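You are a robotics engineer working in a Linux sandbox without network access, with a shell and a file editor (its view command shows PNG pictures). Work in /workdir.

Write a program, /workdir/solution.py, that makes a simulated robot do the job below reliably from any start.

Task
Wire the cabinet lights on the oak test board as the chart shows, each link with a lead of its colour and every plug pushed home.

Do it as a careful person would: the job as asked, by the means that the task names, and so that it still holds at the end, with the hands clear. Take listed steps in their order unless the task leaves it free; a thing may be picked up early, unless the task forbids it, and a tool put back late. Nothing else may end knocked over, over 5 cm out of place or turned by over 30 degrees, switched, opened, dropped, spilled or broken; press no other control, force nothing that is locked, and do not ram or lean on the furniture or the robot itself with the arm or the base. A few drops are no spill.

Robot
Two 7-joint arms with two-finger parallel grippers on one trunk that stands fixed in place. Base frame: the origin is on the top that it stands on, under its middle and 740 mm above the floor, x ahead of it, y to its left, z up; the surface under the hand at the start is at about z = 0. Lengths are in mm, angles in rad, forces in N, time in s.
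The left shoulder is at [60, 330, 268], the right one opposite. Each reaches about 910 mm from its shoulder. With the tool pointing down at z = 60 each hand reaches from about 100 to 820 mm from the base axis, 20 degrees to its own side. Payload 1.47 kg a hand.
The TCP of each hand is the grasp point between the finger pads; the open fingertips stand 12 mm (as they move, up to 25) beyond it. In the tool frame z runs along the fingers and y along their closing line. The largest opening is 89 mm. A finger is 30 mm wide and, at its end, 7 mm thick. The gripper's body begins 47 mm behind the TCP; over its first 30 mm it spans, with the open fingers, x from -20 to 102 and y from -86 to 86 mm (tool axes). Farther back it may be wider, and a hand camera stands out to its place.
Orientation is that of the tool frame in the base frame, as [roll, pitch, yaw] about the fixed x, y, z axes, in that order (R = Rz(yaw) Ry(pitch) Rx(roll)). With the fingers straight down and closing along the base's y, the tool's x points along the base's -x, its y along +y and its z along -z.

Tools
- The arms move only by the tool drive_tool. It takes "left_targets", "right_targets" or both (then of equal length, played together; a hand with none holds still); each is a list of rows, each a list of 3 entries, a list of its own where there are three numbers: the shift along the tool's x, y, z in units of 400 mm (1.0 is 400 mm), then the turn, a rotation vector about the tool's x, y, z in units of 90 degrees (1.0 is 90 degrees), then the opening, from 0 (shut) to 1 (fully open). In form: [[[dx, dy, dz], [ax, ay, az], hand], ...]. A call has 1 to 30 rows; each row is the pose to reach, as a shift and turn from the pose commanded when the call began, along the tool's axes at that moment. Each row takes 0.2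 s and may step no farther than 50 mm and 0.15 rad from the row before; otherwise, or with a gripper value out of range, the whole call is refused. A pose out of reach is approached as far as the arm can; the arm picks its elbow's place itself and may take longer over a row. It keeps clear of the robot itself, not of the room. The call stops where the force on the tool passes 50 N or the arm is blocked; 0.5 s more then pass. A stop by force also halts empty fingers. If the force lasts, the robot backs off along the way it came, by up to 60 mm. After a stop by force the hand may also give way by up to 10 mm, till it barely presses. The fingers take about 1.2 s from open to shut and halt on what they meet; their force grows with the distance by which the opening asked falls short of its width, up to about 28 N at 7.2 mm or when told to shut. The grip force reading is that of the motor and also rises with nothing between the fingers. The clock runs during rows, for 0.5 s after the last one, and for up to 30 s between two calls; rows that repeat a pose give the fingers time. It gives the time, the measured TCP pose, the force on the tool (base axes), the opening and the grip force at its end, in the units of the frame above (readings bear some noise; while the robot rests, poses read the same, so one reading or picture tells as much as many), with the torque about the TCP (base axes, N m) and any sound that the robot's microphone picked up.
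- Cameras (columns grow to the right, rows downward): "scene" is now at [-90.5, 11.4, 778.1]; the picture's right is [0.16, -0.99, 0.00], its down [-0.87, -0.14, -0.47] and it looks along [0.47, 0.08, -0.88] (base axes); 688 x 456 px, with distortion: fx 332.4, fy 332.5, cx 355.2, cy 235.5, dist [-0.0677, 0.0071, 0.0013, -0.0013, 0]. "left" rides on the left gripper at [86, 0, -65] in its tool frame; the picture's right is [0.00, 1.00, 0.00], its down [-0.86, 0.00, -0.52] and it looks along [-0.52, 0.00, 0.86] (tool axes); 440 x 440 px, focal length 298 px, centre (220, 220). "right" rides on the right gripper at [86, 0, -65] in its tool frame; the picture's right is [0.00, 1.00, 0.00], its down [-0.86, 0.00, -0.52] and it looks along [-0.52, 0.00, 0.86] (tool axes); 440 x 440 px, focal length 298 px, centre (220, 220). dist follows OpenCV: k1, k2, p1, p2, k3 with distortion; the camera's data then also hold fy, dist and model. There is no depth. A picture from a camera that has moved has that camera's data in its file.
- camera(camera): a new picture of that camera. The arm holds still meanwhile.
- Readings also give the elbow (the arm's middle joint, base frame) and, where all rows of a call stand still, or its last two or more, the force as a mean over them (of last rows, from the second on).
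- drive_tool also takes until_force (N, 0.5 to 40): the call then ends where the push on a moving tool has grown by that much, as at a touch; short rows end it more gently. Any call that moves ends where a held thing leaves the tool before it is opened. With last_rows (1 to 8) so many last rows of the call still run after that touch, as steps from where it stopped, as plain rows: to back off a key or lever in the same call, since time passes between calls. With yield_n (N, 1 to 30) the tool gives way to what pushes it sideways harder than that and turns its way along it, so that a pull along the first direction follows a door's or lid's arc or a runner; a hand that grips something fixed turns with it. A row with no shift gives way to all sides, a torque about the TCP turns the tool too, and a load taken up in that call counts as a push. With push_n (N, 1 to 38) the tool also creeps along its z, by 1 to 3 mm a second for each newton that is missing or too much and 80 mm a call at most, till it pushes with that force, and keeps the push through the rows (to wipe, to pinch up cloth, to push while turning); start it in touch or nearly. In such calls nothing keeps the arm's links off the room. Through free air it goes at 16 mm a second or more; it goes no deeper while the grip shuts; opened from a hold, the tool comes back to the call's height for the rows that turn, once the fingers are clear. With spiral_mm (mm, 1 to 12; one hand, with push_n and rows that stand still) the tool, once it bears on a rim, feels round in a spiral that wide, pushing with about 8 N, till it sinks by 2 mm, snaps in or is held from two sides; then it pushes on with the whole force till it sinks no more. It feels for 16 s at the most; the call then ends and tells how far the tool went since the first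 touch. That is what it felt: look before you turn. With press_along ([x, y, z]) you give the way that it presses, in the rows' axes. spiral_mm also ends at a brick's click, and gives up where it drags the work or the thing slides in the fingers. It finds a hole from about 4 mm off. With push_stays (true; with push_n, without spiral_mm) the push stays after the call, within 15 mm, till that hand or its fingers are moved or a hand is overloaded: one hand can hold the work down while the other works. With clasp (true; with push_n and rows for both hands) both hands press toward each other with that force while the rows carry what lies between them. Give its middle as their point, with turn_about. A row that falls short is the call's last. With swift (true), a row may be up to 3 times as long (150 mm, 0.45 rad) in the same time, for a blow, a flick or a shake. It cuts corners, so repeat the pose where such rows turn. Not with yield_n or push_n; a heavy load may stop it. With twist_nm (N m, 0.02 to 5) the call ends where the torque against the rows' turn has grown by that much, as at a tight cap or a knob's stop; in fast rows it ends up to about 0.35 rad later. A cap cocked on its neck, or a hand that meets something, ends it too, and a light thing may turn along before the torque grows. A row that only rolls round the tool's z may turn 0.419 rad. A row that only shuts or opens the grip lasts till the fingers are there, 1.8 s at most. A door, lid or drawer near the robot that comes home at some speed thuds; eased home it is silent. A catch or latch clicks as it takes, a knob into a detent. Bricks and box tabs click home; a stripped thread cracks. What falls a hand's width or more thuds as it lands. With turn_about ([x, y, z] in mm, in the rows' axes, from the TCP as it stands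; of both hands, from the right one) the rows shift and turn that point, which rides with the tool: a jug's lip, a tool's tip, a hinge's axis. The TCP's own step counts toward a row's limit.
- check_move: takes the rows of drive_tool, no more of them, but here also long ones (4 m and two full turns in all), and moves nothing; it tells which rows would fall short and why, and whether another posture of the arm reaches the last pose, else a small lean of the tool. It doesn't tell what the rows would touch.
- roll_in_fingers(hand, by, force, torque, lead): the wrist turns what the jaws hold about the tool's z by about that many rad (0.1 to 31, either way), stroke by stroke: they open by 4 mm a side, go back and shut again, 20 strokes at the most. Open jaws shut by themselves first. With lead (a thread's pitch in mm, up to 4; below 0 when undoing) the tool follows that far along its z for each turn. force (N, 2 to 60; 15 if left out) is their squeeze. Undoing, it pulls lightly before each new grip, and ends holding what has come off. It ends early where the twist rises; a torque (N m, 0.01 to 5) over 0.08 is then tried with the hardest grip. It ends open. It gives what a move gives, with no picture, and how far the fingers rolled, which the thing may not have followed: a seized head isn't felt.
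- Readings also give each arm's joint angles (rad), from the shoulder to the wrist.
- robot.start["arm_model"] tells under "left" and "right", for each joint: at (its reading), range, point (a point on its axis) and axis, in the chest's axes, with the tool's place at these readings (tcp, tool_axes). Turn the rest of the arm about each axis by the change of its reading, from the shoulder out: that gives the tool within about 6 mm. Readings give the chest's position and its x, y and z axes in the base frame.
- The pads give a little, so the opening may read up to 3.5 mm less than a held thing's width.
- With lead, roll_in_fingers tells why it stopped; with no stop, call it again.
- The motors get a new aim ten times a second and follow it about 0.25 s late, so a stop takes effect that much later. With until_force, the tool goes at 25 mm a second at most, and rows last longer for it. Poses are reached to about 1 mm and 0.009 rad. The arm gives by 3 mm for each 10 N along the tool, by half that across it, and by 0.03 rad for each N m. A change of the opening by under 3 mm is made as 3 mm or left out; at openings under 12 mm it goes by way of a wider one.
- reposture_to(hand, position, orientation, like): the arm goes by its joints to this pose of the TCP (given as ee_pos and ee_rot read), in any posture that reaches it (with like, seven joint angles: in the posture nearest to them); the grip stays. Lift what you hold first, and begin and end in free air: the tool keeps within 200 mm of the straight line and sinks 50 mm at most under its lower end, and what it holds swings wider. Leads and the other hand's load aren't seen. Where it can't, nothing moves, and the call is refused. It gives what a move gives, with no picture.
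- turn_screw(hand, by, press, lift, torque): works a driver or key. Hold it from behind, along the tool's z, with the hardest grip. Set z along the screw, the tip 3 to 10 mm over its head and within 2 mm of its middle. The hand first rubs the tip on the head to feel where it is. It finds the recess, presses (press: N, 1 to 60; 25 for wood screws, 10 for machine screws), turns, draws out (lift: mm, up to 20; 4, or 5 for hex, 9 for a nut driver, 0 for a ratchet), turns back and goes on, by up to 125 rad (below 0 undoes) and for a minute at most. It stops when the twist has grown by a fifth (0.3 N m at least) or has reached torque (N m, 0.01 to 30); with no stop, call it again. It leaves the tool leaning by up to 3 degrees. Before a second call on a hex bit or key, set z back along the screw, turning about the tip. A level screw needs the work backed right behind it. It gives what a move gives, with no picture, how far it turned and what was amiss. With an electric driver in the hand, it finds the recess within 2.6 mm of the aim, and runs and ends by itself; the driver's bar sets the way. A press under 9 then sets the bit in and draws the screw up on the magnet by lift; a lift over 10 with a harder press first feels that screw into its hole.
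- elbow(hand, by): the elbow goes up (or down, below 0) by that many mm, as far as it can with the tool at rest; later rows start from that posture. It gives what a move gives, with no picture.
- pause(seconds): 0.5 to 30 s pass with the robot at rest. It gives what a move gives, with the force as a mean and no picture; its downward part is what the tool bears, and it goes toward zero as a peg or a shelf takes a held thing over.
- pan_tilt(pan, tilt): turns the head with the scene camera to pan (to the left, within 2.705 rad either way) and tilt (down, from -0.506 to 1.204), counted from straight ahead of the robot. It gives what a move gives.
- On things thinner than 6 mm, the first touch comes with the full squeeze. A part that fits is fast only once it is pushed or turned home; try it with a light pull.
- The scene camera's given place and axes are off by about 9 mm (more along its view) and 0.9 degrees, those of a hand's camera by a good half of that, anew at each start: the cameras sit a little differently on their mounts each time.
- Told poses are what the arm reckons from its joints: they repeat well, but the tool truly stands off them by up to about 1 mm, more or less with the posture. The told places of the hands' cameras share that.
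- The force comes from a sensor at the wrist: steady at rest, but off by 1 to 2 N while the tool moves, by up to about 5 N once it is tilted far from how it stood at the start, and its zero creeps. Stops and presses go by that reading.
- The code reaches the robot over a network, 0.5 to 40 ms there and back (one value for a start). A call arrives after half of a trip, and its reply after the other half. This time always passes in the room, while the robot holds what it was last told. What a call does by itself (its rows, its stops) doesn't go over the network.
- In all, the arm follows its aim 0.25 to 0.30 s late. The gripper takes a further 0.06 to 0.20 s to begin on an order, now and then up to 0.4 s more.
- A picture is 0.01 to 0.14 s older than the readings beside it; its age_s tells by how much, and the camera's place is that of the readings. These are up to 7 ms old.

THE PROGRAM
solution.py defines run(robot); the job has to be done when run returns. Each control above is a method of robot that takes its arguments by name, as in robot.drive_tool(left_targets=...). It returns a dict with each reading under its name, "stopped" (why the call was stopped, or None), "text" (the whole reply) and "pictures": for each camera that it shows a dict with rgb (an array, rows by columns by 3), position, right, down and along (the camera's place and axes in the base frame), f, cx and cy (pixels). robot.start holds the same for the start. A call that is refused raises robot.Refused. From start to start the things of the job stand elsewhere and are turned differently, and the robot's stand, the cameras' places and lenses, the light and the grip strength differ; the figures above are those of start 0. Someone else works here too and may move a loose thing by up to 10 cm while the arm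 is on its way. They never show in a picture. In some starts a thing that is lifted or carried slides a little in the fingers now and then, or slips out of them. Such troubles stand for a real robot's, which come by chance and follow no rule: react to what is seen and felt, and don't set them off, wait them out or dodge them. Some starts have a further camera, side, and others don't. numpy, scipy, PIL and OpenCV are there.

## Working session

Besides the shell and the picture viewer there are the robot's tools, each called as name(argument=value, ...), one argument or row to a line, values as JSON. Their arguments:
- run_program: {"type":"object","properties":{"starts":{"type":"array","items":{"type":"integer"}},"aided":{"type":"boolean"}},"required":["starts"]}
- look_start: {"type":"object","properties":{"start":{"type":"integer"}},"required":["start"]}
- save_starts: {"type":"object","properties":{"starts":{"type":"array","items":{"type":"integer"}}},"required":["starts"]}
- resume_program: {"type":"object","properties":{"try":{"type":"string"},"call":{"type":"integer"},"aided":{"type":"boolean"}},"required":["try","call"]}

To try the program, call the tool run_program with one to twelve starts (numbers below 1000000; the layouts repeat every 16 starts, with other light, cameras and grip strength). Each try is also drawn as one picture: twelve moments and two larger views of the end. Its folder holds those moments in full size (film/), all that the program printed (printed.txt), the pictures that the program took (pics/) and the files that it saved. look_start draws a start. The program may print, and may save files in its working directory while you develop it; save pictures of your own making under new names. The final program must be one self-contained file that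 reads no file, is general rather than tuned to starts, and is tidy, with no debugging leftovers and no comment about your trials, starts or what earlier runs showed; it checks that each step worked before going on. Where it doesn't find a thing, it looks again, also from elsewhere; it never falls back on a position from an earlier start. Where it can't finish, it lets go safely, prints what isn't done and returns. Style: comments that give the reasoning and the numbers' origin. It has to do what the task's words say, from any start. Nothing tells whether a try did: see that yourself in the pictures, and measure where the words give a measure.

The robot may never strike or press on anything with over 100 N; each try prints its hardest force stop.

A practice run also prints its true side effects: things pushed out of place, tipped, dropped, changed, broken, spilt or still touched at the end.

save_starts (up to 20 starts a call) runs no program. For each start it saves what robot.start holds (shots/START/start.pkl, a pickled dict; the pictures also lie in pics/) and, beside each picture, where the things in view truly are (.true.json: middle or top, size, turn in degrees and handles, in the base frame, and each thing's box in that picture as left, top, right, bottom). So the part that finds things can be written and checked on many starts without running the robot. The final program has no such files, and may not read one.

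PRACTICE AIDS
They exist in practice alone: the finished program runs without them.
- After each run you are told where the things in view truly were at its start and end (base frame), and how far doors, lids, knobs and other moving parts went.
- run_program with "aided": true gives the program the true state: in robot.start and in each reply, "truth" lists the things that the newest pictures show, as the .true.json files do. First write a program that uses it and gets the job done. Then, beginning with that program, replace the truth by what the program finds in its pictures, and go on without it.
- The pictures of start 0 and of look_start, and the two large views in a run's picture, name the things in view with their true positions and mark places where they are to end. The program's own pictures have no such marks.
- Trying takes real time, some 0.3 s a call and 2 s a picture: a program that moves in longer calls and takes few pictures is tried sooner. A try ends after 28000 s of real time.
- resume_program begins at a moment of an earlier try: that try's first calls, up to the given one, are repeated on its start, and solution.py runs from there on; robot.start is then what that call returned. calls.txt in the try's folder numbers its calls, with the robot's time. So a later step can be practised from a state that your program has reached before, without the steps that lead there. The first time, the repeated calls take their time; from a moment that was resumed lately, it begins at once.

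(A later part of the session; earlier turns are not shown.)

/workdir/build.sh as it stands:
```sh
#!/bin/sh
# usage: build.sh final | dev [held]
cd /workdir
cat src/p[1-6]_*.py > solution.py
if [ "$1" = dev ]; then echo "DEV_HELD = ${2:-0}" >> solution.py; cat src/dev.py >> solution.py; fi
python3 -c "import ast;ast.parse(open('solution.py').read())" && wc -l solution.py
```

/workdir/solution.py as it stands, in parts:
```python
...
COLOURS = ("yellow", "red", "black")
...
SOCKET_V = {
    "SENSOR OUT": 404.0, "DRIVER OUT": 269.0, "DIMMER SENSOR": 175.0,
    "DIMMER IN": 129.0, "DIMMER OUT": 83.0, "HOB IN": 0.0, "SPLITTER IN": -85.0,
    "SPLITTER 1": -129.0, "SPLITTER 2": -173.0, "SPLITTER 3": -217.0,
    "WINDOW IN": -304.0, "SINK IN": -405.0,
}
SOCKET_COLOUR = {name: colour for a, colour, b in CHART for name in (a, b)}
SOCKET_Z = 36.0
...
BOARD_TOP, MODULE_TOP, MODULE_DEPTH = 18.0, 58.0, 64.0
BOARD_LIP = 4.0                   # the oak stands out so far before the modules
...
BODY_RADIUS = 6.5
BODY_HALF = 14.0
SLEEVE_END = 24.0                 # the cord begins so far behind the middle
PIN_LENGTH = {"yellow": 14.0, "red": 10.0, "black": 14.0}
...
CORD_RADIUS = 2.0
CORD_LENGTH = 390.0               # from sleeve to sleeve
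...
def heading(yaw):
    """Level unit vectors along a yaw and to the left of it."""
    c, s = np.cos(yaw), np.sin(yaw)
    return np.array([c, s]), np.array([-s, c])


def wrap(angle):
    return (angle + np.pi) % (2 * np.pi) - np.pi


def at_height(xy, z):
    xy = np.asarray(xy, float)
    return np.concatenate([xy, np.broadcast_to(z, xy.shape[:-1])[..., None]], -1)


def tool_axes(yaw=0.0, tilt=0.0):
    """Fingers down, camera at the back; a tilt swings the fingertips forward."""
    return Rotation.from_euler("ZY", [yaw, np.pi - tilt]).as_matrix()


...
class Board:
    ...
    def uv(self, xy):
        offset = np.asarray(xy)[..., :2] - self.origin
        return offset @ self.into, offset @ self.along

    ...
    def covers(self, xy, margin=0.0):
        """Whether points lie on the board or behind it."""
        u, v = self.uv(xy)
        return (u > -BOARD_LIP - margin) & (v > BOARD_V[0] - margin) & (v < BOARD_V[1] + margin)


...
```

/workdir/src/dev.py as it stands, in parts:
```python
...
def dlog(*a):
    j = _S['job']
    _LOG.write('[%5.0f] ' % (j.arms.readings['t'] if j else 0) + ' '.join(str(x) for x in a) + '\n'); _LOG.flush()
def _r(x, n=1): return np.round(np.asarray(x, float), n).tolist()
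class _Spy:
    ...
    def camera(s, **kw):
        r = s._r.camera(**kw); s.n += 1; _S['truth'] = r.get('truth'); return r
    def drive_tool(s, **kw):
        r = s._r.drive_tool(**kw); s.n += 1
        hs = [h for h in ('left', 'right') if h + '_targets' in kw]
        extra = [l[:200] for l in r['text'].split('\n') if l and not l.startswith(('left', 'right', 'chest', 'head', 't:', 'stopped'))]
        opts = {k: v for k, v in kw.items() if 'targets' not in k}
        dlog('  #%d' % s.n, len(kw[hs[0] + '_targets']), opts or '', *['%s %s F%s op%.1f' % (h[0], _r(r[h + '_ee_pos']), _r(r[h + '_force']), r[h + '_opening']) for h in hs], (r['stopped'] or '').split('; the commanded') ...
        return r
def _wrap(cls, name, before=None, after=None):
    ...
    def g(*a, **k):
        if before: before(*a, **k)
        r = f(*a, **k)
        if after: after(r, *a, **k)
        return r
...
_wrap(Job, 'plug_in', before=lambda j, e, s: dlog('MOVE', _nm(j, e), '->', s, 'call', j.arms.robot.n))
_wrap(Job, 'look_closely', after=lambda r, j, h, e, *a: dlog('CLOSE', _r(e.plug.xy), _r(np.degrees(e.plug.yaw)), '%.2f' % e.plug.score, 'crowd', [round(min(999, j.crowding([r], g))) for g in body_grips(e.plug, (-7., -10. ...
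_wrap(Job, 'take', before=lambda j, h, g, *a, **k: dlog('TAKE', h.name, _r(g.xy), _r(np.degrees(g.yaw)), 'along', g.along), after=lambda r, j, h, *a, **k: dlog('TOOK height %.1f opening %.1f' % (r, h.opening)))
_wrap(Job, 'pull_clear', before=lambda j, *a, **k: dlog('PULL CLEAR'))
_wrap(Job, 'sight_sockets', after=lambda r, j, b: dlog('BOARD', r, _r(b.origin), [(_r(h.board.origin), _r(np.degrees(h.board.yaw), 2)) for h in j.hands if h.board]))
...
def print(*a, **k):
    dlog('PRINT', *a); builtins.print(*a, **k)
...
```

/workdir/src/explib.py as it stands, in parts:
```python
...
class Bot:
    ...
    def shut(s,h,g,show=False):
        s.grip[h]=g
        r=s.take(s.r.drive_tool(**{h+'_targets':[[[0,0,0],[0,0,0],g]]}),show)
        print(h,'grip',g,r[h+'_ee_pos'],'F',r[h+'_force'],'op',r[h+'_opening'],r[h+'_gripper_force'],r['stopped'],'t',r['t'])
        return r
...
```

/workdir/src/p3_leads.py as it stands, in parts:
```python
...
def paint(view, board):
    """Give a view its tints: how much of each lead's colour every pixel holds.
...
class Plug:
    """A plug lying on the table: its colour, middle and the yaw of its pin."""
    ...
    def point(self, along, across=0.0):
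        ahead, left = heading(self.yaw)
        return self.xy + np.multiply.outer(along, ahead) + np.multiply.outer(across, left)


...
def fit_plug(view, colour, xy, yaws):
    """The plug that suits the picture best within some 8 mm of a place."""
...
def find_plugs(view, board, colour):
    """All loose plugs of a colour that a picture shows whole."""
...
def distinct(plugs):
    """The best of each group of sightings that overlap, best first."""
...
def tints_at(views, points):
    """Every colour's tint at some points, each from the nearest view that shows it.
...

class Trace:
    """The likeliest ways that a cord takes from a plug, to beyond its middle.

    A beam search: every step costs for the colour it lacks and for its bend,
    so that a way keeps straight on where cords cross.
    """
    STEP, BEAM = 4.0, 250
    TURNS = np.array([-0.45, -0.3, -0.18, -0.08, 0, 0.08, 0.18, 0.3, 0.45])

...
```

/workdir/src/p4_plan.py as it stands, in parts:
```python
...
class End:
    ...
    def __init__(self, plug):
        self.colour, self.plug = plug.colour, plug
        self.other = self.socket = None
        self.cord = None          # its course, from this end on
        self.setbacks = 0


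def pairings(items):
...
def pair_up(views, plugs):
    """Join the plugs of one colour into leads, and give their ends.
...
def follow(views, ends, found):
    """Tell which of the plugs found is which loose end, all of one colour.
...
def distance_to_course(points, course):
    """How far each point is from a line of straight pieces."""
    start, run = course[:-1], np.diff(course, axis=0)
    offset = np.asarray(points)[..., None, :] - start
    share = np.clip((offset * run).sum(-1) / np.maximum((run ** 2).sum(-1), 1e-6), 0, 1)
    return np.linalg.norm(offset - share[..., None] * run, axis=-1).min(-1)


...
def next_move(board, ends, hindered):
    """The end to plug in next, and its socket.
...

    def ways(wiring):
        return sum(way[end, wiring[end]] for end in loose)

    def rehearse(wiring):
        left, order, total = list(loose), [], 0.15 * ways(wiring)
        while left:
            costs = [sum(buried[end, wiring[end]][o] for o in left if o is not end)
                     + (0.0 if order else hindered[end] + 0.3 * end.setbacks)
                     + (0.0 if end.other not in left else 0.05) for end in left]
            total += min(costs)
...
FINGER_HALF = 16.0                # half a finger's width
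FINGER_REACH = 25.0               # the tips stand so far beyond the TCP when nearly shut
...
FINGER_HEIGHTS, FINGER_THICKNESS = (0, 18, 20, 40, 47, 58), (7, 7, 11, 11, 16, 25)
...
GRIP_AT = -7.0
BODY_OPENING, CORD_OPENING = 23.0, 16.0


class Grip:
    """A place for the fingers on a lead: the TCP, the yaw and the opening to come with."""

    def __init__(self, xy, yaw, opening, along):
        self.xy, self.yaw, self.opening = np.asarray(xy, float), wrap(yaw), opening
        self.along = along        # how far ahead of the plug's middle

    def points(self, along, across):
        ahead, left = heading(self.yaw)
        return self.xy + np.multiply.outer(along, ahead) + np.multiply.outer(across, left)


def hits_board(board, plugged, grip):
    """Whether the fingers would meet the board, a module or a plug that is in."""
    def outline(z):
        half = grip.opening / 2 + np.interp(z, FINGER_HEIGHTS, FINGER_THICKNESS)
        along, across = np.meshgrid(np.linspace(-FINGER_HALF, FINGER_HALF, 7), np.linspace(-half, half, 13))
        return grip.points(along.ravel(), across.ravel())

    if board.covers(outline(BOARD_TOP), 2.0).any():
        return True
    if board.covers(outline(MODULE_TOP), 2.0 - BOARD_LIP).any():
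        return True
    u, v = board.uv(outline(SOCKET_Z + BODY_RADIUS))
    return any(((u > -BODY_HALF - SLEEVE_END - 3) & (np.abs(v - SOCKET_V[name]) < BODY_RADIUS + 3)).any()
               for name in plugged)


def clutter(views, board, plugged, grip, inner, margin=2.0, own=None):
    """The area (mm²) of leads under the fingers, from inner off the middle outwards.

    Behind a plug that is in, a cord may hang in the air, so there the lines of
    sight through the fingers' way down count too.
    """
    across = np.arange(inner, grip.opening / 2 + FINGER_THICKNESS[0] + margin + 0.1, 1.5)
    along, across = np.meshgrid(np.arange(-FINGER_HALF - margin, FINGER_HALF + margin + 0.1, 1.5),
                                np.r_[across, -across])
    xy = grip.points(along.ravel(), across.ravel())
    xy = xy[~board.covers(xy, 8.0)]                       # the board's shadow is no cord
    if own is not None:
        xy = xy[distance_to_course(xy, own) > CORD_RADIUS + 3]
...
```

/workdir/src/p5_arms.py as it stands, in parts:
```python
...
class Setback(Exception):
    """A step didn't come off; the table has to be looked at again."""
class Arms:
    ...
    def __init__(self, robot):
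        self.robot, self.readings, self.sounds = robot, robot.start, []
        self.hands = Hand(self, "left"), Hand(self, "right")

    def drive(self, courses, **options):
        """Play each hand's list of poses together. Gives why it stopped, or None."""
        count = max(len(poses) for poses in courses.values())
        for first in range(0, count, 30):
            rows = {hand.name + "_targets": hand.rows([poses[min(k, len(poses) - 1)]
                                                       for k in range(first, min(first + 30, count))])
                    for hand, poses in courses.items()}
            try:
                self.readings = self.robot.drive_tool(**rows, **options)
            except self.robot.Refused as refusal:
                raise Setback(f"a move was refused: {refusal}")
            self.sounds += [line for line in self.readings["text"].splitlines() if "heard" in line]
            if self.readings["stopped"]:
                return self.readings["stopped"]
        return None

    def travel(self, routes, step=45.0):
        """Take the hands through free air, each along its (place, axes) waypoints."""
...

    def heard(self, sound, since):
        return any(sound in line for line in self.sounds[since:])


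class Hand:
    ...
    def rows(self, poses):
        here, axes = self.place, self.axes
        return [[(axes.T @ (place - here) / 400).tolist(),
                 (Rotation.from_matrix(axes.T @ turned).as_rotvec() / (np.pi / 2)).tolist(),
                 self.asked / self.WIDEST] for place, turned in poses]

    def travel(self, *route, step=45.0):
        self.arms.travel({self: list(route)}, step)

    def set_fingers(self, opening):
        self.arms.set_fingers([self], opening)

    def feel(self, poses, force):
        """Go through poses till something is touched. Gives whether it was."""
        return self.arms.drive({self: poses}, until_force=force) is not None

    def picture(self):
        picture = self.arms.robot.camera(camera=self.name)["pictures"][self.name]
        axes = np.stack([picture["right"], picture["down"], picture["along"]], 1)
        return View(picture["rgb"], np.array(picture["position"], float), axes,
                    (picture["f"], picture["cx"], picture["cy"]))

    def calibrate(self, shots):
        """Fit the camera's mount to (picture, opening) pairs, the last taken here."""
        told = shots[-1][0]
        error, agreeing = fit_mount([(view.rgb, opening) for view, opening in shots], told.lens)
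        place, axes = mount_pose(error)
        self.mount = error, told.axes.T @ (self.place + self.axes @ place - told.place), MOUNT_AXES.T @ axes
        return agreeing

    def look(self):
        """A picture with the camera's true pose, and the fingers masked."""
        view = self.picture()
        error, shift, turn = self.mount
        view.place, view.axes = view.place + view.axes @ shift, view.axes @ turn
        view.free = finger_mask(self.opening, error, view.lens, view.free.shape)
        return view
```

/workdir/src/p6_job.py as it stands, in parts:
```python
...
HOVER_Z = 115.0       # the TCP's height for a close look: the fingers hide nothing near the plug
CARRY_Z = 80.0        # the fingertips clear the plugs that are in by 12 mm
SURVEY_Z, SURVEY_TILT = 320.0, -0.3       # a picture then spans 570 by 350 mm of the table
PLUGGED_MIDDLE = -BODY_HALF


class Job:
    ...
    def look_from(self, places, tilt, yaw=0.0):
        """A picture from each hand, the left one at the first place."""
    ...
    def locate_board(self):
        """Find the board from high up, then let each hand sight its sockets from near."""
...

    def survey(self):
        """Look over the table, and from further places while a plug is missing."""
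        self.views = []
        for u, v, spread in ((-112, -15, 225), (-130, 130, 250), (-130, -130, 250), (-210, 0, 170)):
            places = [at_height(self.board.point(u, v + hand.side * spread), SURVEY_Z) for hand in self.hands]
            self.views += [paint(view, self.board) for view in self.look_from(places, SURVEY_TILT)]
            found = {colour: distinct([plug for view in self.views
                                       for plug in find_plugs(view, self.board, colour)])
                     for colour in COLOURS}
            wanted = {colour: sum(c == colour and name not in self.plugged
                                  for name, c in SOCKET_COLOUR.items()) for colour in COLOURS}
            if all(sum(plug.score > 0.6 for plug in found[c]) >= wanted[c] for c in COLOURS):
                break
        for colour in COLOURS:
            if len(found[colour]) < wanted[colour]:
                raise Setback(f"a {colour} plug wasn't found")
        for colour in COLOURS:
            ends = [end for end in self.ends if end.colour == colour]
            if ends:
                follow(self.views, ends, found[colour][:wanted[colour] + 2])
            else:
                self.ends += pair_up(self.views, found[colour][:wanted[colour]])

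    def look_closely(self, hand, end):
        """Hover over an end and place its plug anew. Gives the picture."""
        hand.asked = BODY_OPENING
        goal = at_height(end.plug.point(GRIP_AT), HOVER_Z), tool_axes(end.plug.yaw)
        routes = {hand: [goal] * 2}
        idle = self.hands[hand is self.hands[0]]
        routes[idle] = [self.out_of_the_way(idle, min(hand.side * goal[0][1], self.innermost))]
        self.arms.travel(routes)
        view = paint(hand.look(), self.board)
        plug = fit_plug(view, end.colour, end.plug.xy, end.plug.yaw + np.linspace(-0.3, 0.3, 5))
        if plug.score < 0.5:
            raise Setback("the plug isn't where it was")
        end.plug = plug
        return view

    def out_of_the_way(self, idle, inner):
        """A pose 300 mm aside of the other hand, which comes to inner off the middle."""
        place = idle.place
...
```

View /workdir/tmp/a.png

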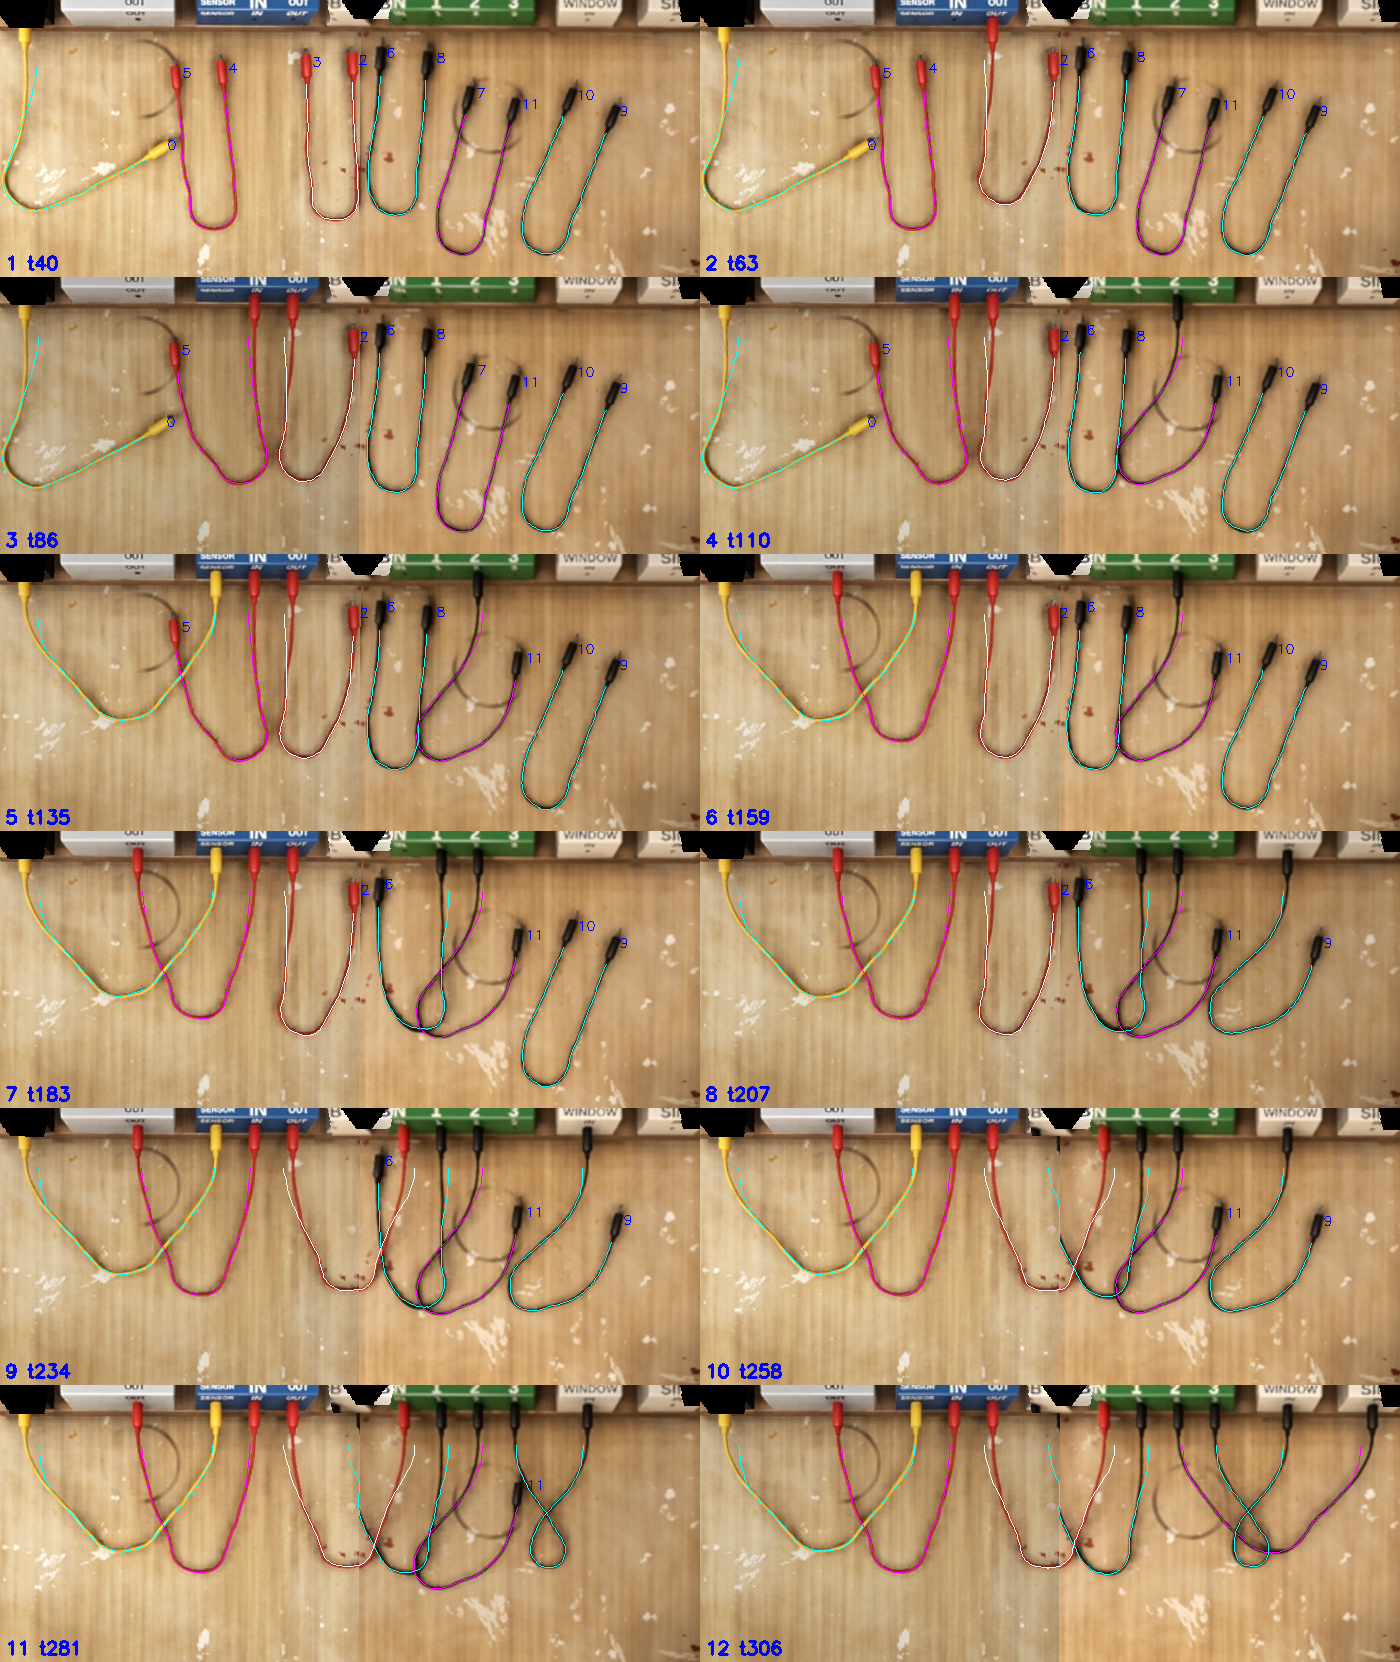

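```bash
cd /workdir && python3 - <<'E'
s=open('src/p3_leads.py').read()
s=s.replace('''class Trace:''','''def socket_filled(views, board, name):
    """Whether a plug's body stands out of a socket; None if that isn't in view."""
    u, v = np.meshgrid(np.arange(-27.0, -11, 3), np.arange(-4.0, 4.1, 2))
    tints = tints_at(views, at_height(board.point(u, SOCKET_V[name] + v), SOCKET_Z))
    return None if tints["unseen"].mean() > 0.2 else bool(tints[SOCKET_COLOUR[name]].mean() > 0.5)


class Trace:''')
open('src/p3_leads.py','w').write(s)

s=open('src/p4_plan.py').read()
s=s.replace("        self.setbacks = 0\n","        self.setbacks = 0\n        self.pinned = False       # the fingers have found something lying over its plug\n")
s=s.replace('''    def ways(wiring):
        return sum(way[end, wiring[end]] for end in loose)

    def rehearse(wiring):
        left, order, total = list(loose), [], 0.15 * ways(wiring)
''','''    def ways(wiring):
        """The cost of the ways to the sockets, and of leads whose legs would cross."""
        crossed = sum((board.uv(end.plug.xy)[1] > board.uv(end.other.plug.xy)[1])
                      != (SOCKET_V[wiring[end]] > SOCKET_V[wiring[end.other]]) for end in loose)
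        return 0.15 * (sum(way[end, wiring[end]] for end in loose) + crossed)

    def rehearse(wiring):
        left, order, total = list(loose), [], ways(wiring)
''')
a=s.index("class Grip:")
s=s[:a]+'''class Grip:
    """A place for the fingers on a lead: the TCP, the yaw and the opening to come with."""

    def __init__(self, xy, yaw, opening, along, backwards=False):
        self.xy, self.yaw, self.opening = np.asarray(xy, float), wrap(yaw), opening
        self.along = along            # how far ahead of the plug's middle
        self.backwards = backwards    # the pin points to the camera's side

    def reversed(self):
        return Grip(self.xy, self.yaw + np.pi, self.opening, self.along, True)

    def points(self, along, across):
        ahead, left = heading(self.yaw)
        return self.xy + np.multiply.outer(along, ahead) + np.multiply.outer(across, left)

    def count_within(self, points, half):
        """How many points lie along the fingers, up to half a width off the middle."""
        along, across = heading(self.yaw) @ (points - self.xy).T
        return int(((np.abs(along) < FINGER_HALF + CORD_RADIUS) & (np.abs(across) < half)).sum())


def body_grip(plug, along=GRIP_AT, askew=0.0):
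    """Fingers that come askew open wider, and turn the plug their way as they shut."""
    return Grip(plug.point(along), plug.yaw + askew, BODY_OPENING + 2 * BODY_HALF * abs(np.sin(askew)), along)


def cord_grips(plug, cord):
    """Grips on the sleeve and on the cord up to its middle."""
    course = np.vstack([plug.point(np.arange(-4.0, -SLEEVE_END, -Trace.STEP)), cord[:len(cord) // 2]])
    grips = []
    for k in range(7, len(course) - 3):
        dx, dy = course[k - 3] - course[k + 3]
        grips.append(Grip(course[k - 3:k + 4].mean(0), np.arctan2(dy, dx), CORD_OPENING, -4.0 - k * Trace.STEP))
    return grips


def blocked(board, ends, grip):
    """Whether the fingers would meet the board, a module, or a plug that is in or its hanging cord."""
    def outline(z):
        half = grip.opening / 2 + np.interp(z, FINGER_HEIGHTS, FINGER_THICKNESS)
        along, across = np.meshgrid(np.linspace(-FINGER_HALF, FINGER_HALF, 7), np.linspace(-half, half, 13))
        return grip.points(along.ravel(), across.ravel())

    if board.covers(outline(BOARD_TOP), 2.0).any() or board.covers(outline(MODULE_TOP), 2.0 - BOARD_LIP).any():
        return True
    u, v = board.uv(outline(SOCKET_Z + BODY_RADIUS))
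    for end in ends:
        if end.socket:
            if ((u > -BODY_HALF - SLEEVE_END) & (np.abs(v - SOCKET_V[end.socket]) < BODY_RADIUS + 2.5)).any():
                return True
            # A cord that only grazes a finger's back is brushed aside.
            if grip.count_within(end.cord[:int(HANGING / Trace.STEP)], grip.opening / 2 + FINGER_THICKNESS[0]):
                return True
    return False


def clutter(views, board, ends, end, grip, margin=1.0):
    """Roughly how many mm² of other leads lie where the fingers come down, or between them."""
    half = grip.opening / 2 + FINGER_THICKNESS[0] + margin
    along, across = np.meshgrid(np.arange(-FINGER_HALF - margin, FINGER_HALF + margin, 1.5),
                                np.arange(-half, half, 1.5))
    xy = grip.points(along.ravel(), across.ravel())
    xy = xy[~board.covers(xy, 8.0)]                       # the board's shadow is no cord
    own = np.minimum(distance_to_course(xy, end.plug.point(np.array([-BODY_HALF, 22.0]))) - BODY_RADIUS,
                     distance_to_course(xy, end.cord[:len(end.cord) // 2]) - CORD_RADIUS) < 4.0
    tints = tints_at(views, at_height(xy[~own], CORD_RADIUS))
    seen = 1.5 ** 2 * (np.max([tints[colour] for colour in COLOURS], 0) > 0.55).sum()
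    # The traces also tell of cords that run along the lead itself.
    others = [o for o in ends if o is not end]
    cords = np.vstack([o.cord[:len(o.cord) // 2] for o in others])
    plugs = np.vstack([o.plug.point(np.arange(-SLEEVE_END, BODY_HALF + 10, Trace.STEP)) for o in others])
    traced = Trace.STEP * (2 * CORD_RADIUS * grip.count_within(cords, half + CORD_RADIUS)
                           + 2 * BODY_RADIUS * grip.count_within(plugs, half + BODY_RADIUS - 2))
    return max(seen, traced)


def lies_by_plug(ends, end, grip):
    """Whether a finger would come down on the body of another loose plug."""
    return any(grip.count_within(o.plug.point(np.arange(-BODY_HALF, BODY_HALF + 1, 4)),
                                 grip.opening / 2 + FINGER_THICKNESS[0] + BODY_RADIUS - 1)
               for o in ends if o is not end and o.socket is None)
'''
s=s.replace("BODY_OPENING, CORD_OPENING = 23.0, 16.0\n","BODY_OPENING, CORD_OPENING = 23.0, 16.0\nHANGING = 60.0                    # so much of a plugged cord is too high for a fingertip to pass over\n")
open('src/p4_plan.py','w').write(s)

s=open('src/p5_arms.py').read()
s=s.replace('''            self.sounds += [line for line in self.readings["text"].splitlines() if "heard" in line]
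''','''            self.listen(self.readings)
''')
s=s.replace('''    def heard(self, sound, since):
        return any(sound in line for line in self.sounds[since:])
''','''    def listen(self, reply):
        """A plug snaps as it goes home and pops as it comes out: that counts the seated ones."""
        for line in reply["text"].splitlines():
            if line.startswith("heard"):
                self.seated += line.count("snap") - line.count("pop")
''')
s=s.replace('''self.robot, self.readings, self.sounds = robot, robot.start, []''','''self.robot, self.readings, self.seated = robot, robot.start, 0''')
s=s.replace('''        picture = self.arms.robot.camera(camera=self.name)["pictures"][self.name]
''','''        reply = self.arms.robot.camera(camera=self.name)
        self.arms.listen(reply)
        picture = reply["pictures"][self.name]
''')
s=s.replace('''    def set_fingers(self, opening):
        self.arms.set_fingers([self], opening)
''','''    def reaches(self, *route):
        """Whether the arm can follow these waypoints from here."""
        try:
            reply = self.arms.robot.check_move(**{self.name + "_targets": self.rows(route)})
        except self.arms.robot.Refused:
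            return False
        return "short" not in reply["text"]

    def set_fingers(self, opening):
        self.arms.set_fingers([self], opening)
''')
open('src/p5_arms.py','w').write(s)

s=open('src/p6_job.py').read()
a=s.index("    def survey(self):")
s=s[:a]+'''    def survey(self):
        """Look over the table, and from further places while a plug or socket isn't seen."""
        self.views = []
        for u, v, spread in ((-112, -15, 225), (-112, 130, 250), (-112, -130, 250), (-210, 0, 170)):
            places = [at_height(self.board.point(u, v + hand.side * spread), SURVEY_Z) for hand in self.hands]
            self.views += [paint(view, self.board) for view in self.look_from(places, SURVEY_TILT)]
            all_seen = self.check_sockets()
            found = {colour: distinct([plug for view in self.views
                                       for plug in find_plugs(view, self.board, colour)])
                     for colour in COLOURS}
            wanted = {colour: sum(c == colour and name not in self.plugged
                                  for name, c in SOCKET_COLOUR.items()) for colour in COLOURS}
            if all_seen and all(sum(plug.score > 0.6 for plug in found[c]) >= wanted[c] for c in COLOURS):
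                break
        for colour in COLOURS:
            if len(found[colour]) < wanted[colour]:
                raise Setback(f"a {colour} plug wasn't found")
        for colour in COLOURS:
            ends = [end for end in self.ends if end.colour == colour]
            if ends:
                follow(self.views, ends, found[colour][:wanted[colour] + 2])
            else:
                self.ends += pair_up(self.views, found[colour][:wanted[colour]])

    def check_sockets(self):
        """Strike off plugs that have left their sockets. Gives whether all were in view."""
        filled = {end: socket_filled(self.views, self.board, end.socket) for end in self.ends if end.socket}
        for end, seen in filled.items():
            if seen is False:
                print(f"The plug has come out of {end.socket}.")
                end.socket = None
        return None not in filled.values()

    def hover(self, hand, xy, yaw, inner):
        """Bring a hand over a place. It will work as far in as inner, so the other makes way."""
        hand.asked = BODY_OPENING
        idle = self.hands[hand is self.hands[0]]
        aside = idle.place
        aside[1] = idle.side * max(idle.side * aside[1], HANDS_APART - min(inner, hand.side * xy[1]))
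        self.arms.travel({hand: [(at_height(xy, HOVER_Z), tool_axes(yaw))] * 2, idle: [(aside, idle.axes)]})

    def look_closely(self, hand, end):
        """Place an end's plug anew from near. Gives the picture."""
        view = paint(hand.look(), self.board)
        plug = fit_plug(view, end.colour, end.plug.xy, end.plug.yaw + np.linspace(-0.3, 0.3, 5))
        if plug.score < 0.5:
            raise Setback("the plug isn't where it was")
        end.plug = plug
        return view

    # -- Taking hold --------------------------------------------------------

    def hindrance(self, views, end, grip, margin=1.0):
        if blocked(self.board, self.ends, grip) or lies_by_plug(self.ends, end, grip):
            return np.inf
        return clutter(views, self.board, self.ends, end, grip, margin)

    def proper_grips(self, views, end):
        """The grips from which an end's plug can be pushed home, with what speaks against each."""
        grips = {}
        for along, askew in itertools.product((GRIP_AT, GRIP_AT - 3, GRIP_AT - 6), (0, 0.2, -0.2, 0.4, -0.4)):
            grip = body_grip(end.plug, along, askew)
            grips[grip] = self.hindrance(views, end, grip) + 15 * (GRIP_AT - along) + 300 * abs(askew)
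        return grips

    def best_in_reach(self, hand, grips):
        """Of grips with their costs, the cheapest that a hand can make from where it hovers."""
        failed = []
        for grip in sorted(grips, key=grips.get):
            if (grips[grip] == np.inf or not -INWARD_YAW < hand.side * grip.yaw < OUTWARD_YAW
                    or any(abs(grip.yaw - yaw) < 0.1 for yaw in failed)):
                continue
            if hand.reaches(*[(at_height(grip.xy, z), tool_axes(grip.yaw)) for z in (CARRY_Z, FINGER_REACH)]):
                return grip
            failed.append(grip.yaw)
        return None

    def come_down(self, hand, grip):
        """Set the fingertips down lightly. Gives how high over the table they stand."""
        axes = tool_axes(grip.yaw)
        hand.asked = grip.opening
        hand.travel((at_height(grip.xy, CARRY_Z + 10), axes), (at_height(grip.xy, FINGER_REACH + 21), axes), step=30.0)
        heights = np.r_[np.arange(18.0, 5.0, -3), np.arange(4.5, -4.1, -1.2)]
        hand.feel([(at_height(grip.xy, FINGER_REACH + z), axes) for z in heights], 3.0)
        return hand.place[2] - FINGER_REACH

    def take_plug(self, hand, end, grip):
        """Shut the fingers on a plug's body. Gives the TCP's height over its axis.

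        With a cord under a fingertip or caught beside the plug, they take it
        by its upper part instead, just over the cord.
        """
        height = self.come_down(hand, grip)
        if height < 2.0:
            hand.set_fingers(0.0)
            if hand.opening < PLUG_WIDTHS[1]:
                return self.require_plug(hand)
            hand.set_fingers(grip.opening)
        if height < OVER_CORD + 1.0:
            hand.travel((at_height(hand.place[:2], FINGER_REACH + OVER_CORD), hand.axes))
            hand.set_fingers(0.0)
            if hand.opening < PLUG_WIDTHS[1]:
                return self.require_plug(hand) - 1.0      # it may lie on the cord
        end.pinned = True
        raise Setback("something lies over the plug")

    def require_plug(self, hand):
        if hand.opening < PLUG_WIDTHS[0]:
            raise Setback("the fingers have no plug between them")
        return hand.place[2] - BODY_RADIUS

    def let_go(self, hand, opening=BODY_OPENING):
        hand.set_fingers(opening)
        hand.travel((at_height(hand.place[:2], HOVER_Z), hand.axes), step=25.0)

    # -- Making room --------------------------------------------------------

    def slack(self, end, grip, xy):
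        """How much cord is to spare towards the other end, with this grip at a place."""
        rest = CORD_LENGTH + SLEEVE_END + grip.along
        return rest - np.linalg.norm(xy - end.other.plug.point(-SLEEVE_END)) - 2 * SOCKET_Z

    def lay_down(self, hand, end, grip):
        """Lay the plug in the hand on a free patch of the table near by, its pin to the board."""
        yaw = self.board.yaw + grip.backwards * hand.side * (OUTWARD_YAW - 0.1)
        spots = [Plug(end.colour, self.board.point(u, self.board.uv(hand.place)[1] + dv), self.board.yaw)
                 for u in (-90.0, -115.0, -140.0, -170.0, -200.0) for dv in np.arange(-90.0, 91, 15)]

        def cost(spot):
            crowd = min(self.hindrance(self.views, end, body_grip(spot), 7.0), 2000)
            taut = max(-self.slack(end, grip, spot.point(grip.along)), 0)
            return crowd + 20 * taut + 0.7 * np.linalg.norm(spot.xy - hand.place[:2])

        spot = min(spots, key=cost)
        xy, axes, z = spot.point(grip.along), tool_axes(yaw), max(hand.place[2], FINGER_REACH + 21)
        end.plug = spot
        hand.travel((at_height(hand.place[:2], z), hand.axes), (at_height(xy, z), axes),
                    (at_height(xy, FINGER_REACH + 12), axes), step=15.0)
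        hand.feel([(at_height(xy, FINGER_REACH + h), axes) for h in np.arange(10.0, -0.1, -2)], 3.0)
        self.let_go(hand, grip.opening)

    def pull_clear(self, hand, end, views):
        """Draw a plug out from where it can't be gripped, by its tail or its cord."""
        plug = end.plug
        grips = [body_grip(plug, along) for along in (-18.0, -23.0)] + cord_grips(plug, end.cord)
        costs = {}
        for grip in grips:
            costs[grip] = 3 * self.hindrance(views, end, grip) - 0.5 * grip.along
            costs[grip.reversed()] = costs[grip] + 30
        grip = self.best_in_reach(hand, costs)
        if grip is None:
            raise Setback("there is no room to take the lead anywhere")
        rigid = grip.along > -SLEEVE_END - FINGER_HALF + 3
        if self.come_down(hand, grip) > (OVER_CORD + 1.0 if rigid else 2.0):
            raise Setback("the fingers came down on something")
        hand.set_fingers(0.0)
        if hand.opening < 1.5 or hand.opening > (PLUG_WIDTHS[1] if rigid else 2 * CORD_RADIUS + 0.5):
            raise Setback("the fingers haven't the lead alone")
        back = heading(grip.yaw + np.pi * (not grip.backwards))[0]
        pulls = np.arange(10.0, 40.0 if rigid else 70.0 + 15 * min(end.setbacks, 3), 5)
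        pulls = [pull for pull in pulls if self.slack(end, grip, grip.xy + pull * back) > 0
                 and not blocked(self.board, self.ends, Grip(grip.xy + pull * back, grip.yaw, grip.opening, 0))]
        shift = max(pulls, default=0.0) * back
        start, axes = hand.place, hand.axes
        hand.travel((start + [0, 0, 5.0], axes), (start + np.r_[shift, 5.0], axes), step=8.0)
        plug.xy, end.pinned = plug.xy + shift, False
        if rigid:
            self.lay_down(hand, end, grip)
        else:
            self.let_go(hand, grip.opening)

    # -- Plugging in --------------------------------------------------------

    def plug_in(self, end, socket):
        place = self.board.socket(socket)
        hand = self.hands[int(place[1] + end.plug.xy[1] < 0)]
        self.hover(hand, end.plug.point(GRIP_AT), np.clip(end.plug.yaw, -0.4, 0.4), hand.side * place[1])
        views = [self.look_closely(hand, end)] + self.views
        grip = None if end.pinned else self.best_in_reach(hand, self.proper_grips(views, end))
        if grip is None:
            self.pull_clear(hand, end, views)
            return
        over_axis = self.take_plug(hand, end, grip)
        self.carry(hand, end, socket, grip, over_axis)
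        if not self.push_home(hand, socket, grip):
            self.draw_back(hand, socket)
            self.lay_down(hand, end, grip)
            raise Setback("the plug didn't snap in")
        end.socket = socket
        end.plug = Plug(end.colour, self.board.point(-BODY_HALF, SOCKET_V[socket]), self.board.yaw)
        self.let_go(hand)

    def carry(self, hand, end, socket, grip, over_axis):
        """Bring the pin 8 mm before its socket, by a low way in front of the plugs that are in."""
        board, v = hand.board, SOCKET_V[socket]
        axes = tool_axes(board.yaw)
        touch = grip.along - BODY_HALF - PIN_LENGTH[end.colour]
        u, v_here = board.uv(hand.place)
        try:
            hand.travel((at_height(hand.place[:2], CARRY_Z), hand.axes),
                        (at_height(board.point(min(u, -70.0), v_here + np.clip(v - v_here, -20, 20)), CARRY_Z), hand.axes),
                        (at_height(board.point(-70.0, v), CARRY_Z), axes),
                        (at_height(board.point(touch - 8, v), SOCKET_Z + over_axis), axes), step=20.0)
        finally:
            end.plug = Plug(end.colour, hand.place[:2], board.yaw)
        self.require_plug(hand)

    def push_home(self, hand, socket, grip):
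        """Feel the pin to the module, find the hole and push. Gives whether it snapped in."""
        board, v = hand.board, SOCKET_V[socket]
        axes, z = tool_axes(board.yaw), hand.place[2]
        seated = self.arms.seated
        hand.feel([(at_height(board.point(u, v), z), axes)
                   for u in np.arange(board.uv(hand.place)[0] + 1.2, grip.along - BODY_HALF + 2, 1.2)], 3.0)
        self.arms.drive({hand: [(hand.place, hand.axes)] * 10}, push_n=25.0, press_along=[-1, 0, 0], spiral_mm=5.0)
        return self.arms.seated > seated

    def draw_back(self, hand, socket):
        axes = tool_axes(hand.board.yaw)
        xy = hand.place[:2] - 25 * hand.board.into
        hand.travel((at_height(xy, hand.place[2]), hand.axes), step=5.0)
        hand.travel((at_height(hand.board.point(-75.0, SOCKET_V[socket]), CARRY_Z), axes), step=20.0)

    # -- The whole ----------------------------------------------------------

    def work(self):
        self.calibrate()
        self.locate_board()
        for _ in range(36):
            self.survey()
            if len(self.plugged) == len(SOCKET_V):
                return
            hindered = {end: min(min(self.proper_grips(self.views, end).values()) / 800 + end.pinned, 0.6)
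                        for end in self.ends if not end.socket}
            end, socket = next_move(self.board, self.ends, hindered)
            try:
                self.plug_in(end, socket)
            except Setback as setback:
                print(f"{socket}: {setback}")
                end.setbacks += 1
                for hand in self.hands:
                    if hand.place[2] < HOVER_Z - 5:
                        self.let_go(hand, max(BODY_OPENING, hand.opening + 6))


def run(robot):
    Job(robot).work()
'''
s=s.replace("PLUGGED_MIDDLE = -BODY_HALF\n","""HANDS_APART = 320.0   # two grippers side by side take 172 mm, and one may be turned or draw a plug aside
INWARD_YAW, OUTWARD_YAW = 1.5, 2.9        # the last joint's range lies mostly outwards
OVER_CORD = 4.7       # fingertips this high pass over a cord and still reach below a plug's axis
PLUG_WIDTHS = 9.5, 14.0                   # what the opening reads on a 13 mm body: the pads give
""")
open('src/p6_job.py','w').write(s)

s=open('src/dev.py').read()
a=s.index("_wrap(Job, 'look_closely'"); b=s.index("_wrap(Job, 'pull_clear'")
s=s[:a]+'''_wrap(Job, 'look_closely', after=lambda r, j, h, e, *a: dlog('CLOSE', _r(e.plug.xy), _r(np.degrees(e.plug.yaw)), '%.2f' % e.plug.score, 'hindrance', min(999, j.hindrance([r] + j.views, e, body_grip(e.plug)))))
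_wrap(Job, 'come_down', after=lambda r, j, h, g: dlog('DOWN', h.name, _r(g.xy), _r(np.degrees(g.yaw)), 'along', g.along, 'open %.0f' % g.opening, 'height %.1f' % r))
_wrap(Job, 'take_plug', after=lambda r, j, h, *a: dlog('TOOK over %.1f opening %.1f' % (r, h.opening)))
_wrap(Job, 'lay_down', after=lambda r, j, h, e, *a: dlog('LAID', _r(e.plug.xy)))
_wrap(Hand, 'reaches', after=lambda r, h, *a: r or dlog('UNREACHABLE', h.name, _r(a[-1][0]), _r(np.degrees(np.arctan2(-a[-1][1][1, 0], -a[-1][1][0, 0])))))
'''+s[b:]
s=s.replace("    def drive_tool(s, **kw):","    def check_move(s, **kw):\n        r = s._r.check_move(**kw); s.n += 1\n        if 'every row' not in r['text']: dlog('  check', r['text'][:300])\n        return r\n    def drive_tool(s, **kw):")
open('src/dev.py','w').write(s)
E
./build.sh dev 1; grep -n 'check_move' runs/00[2-5]*/calls.txt | head -3; cat runs/009_start0/calls.txt | sed -n 24,30p | cut -c1-200; python3 -m pyflakes solution.py 2>&1 | head
```

```text
1322 solution.py
runs/003_start0/calls.txt:22:22 18.7 s check_move
runs/003_start0/calls.txt:23:23 18.7 s check_move
runs/003_start0/calls.txt:24:24 18.7 s check_move
24 18.8 s camera
25 18.8 s camera
26 22.3 s drive_tool
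27 22.3 s camera
28 23.7 s drive_tool
29 26.4 s drive_tool
30 27.8 s drive_tool
python3.13: No module named pyflakes
```

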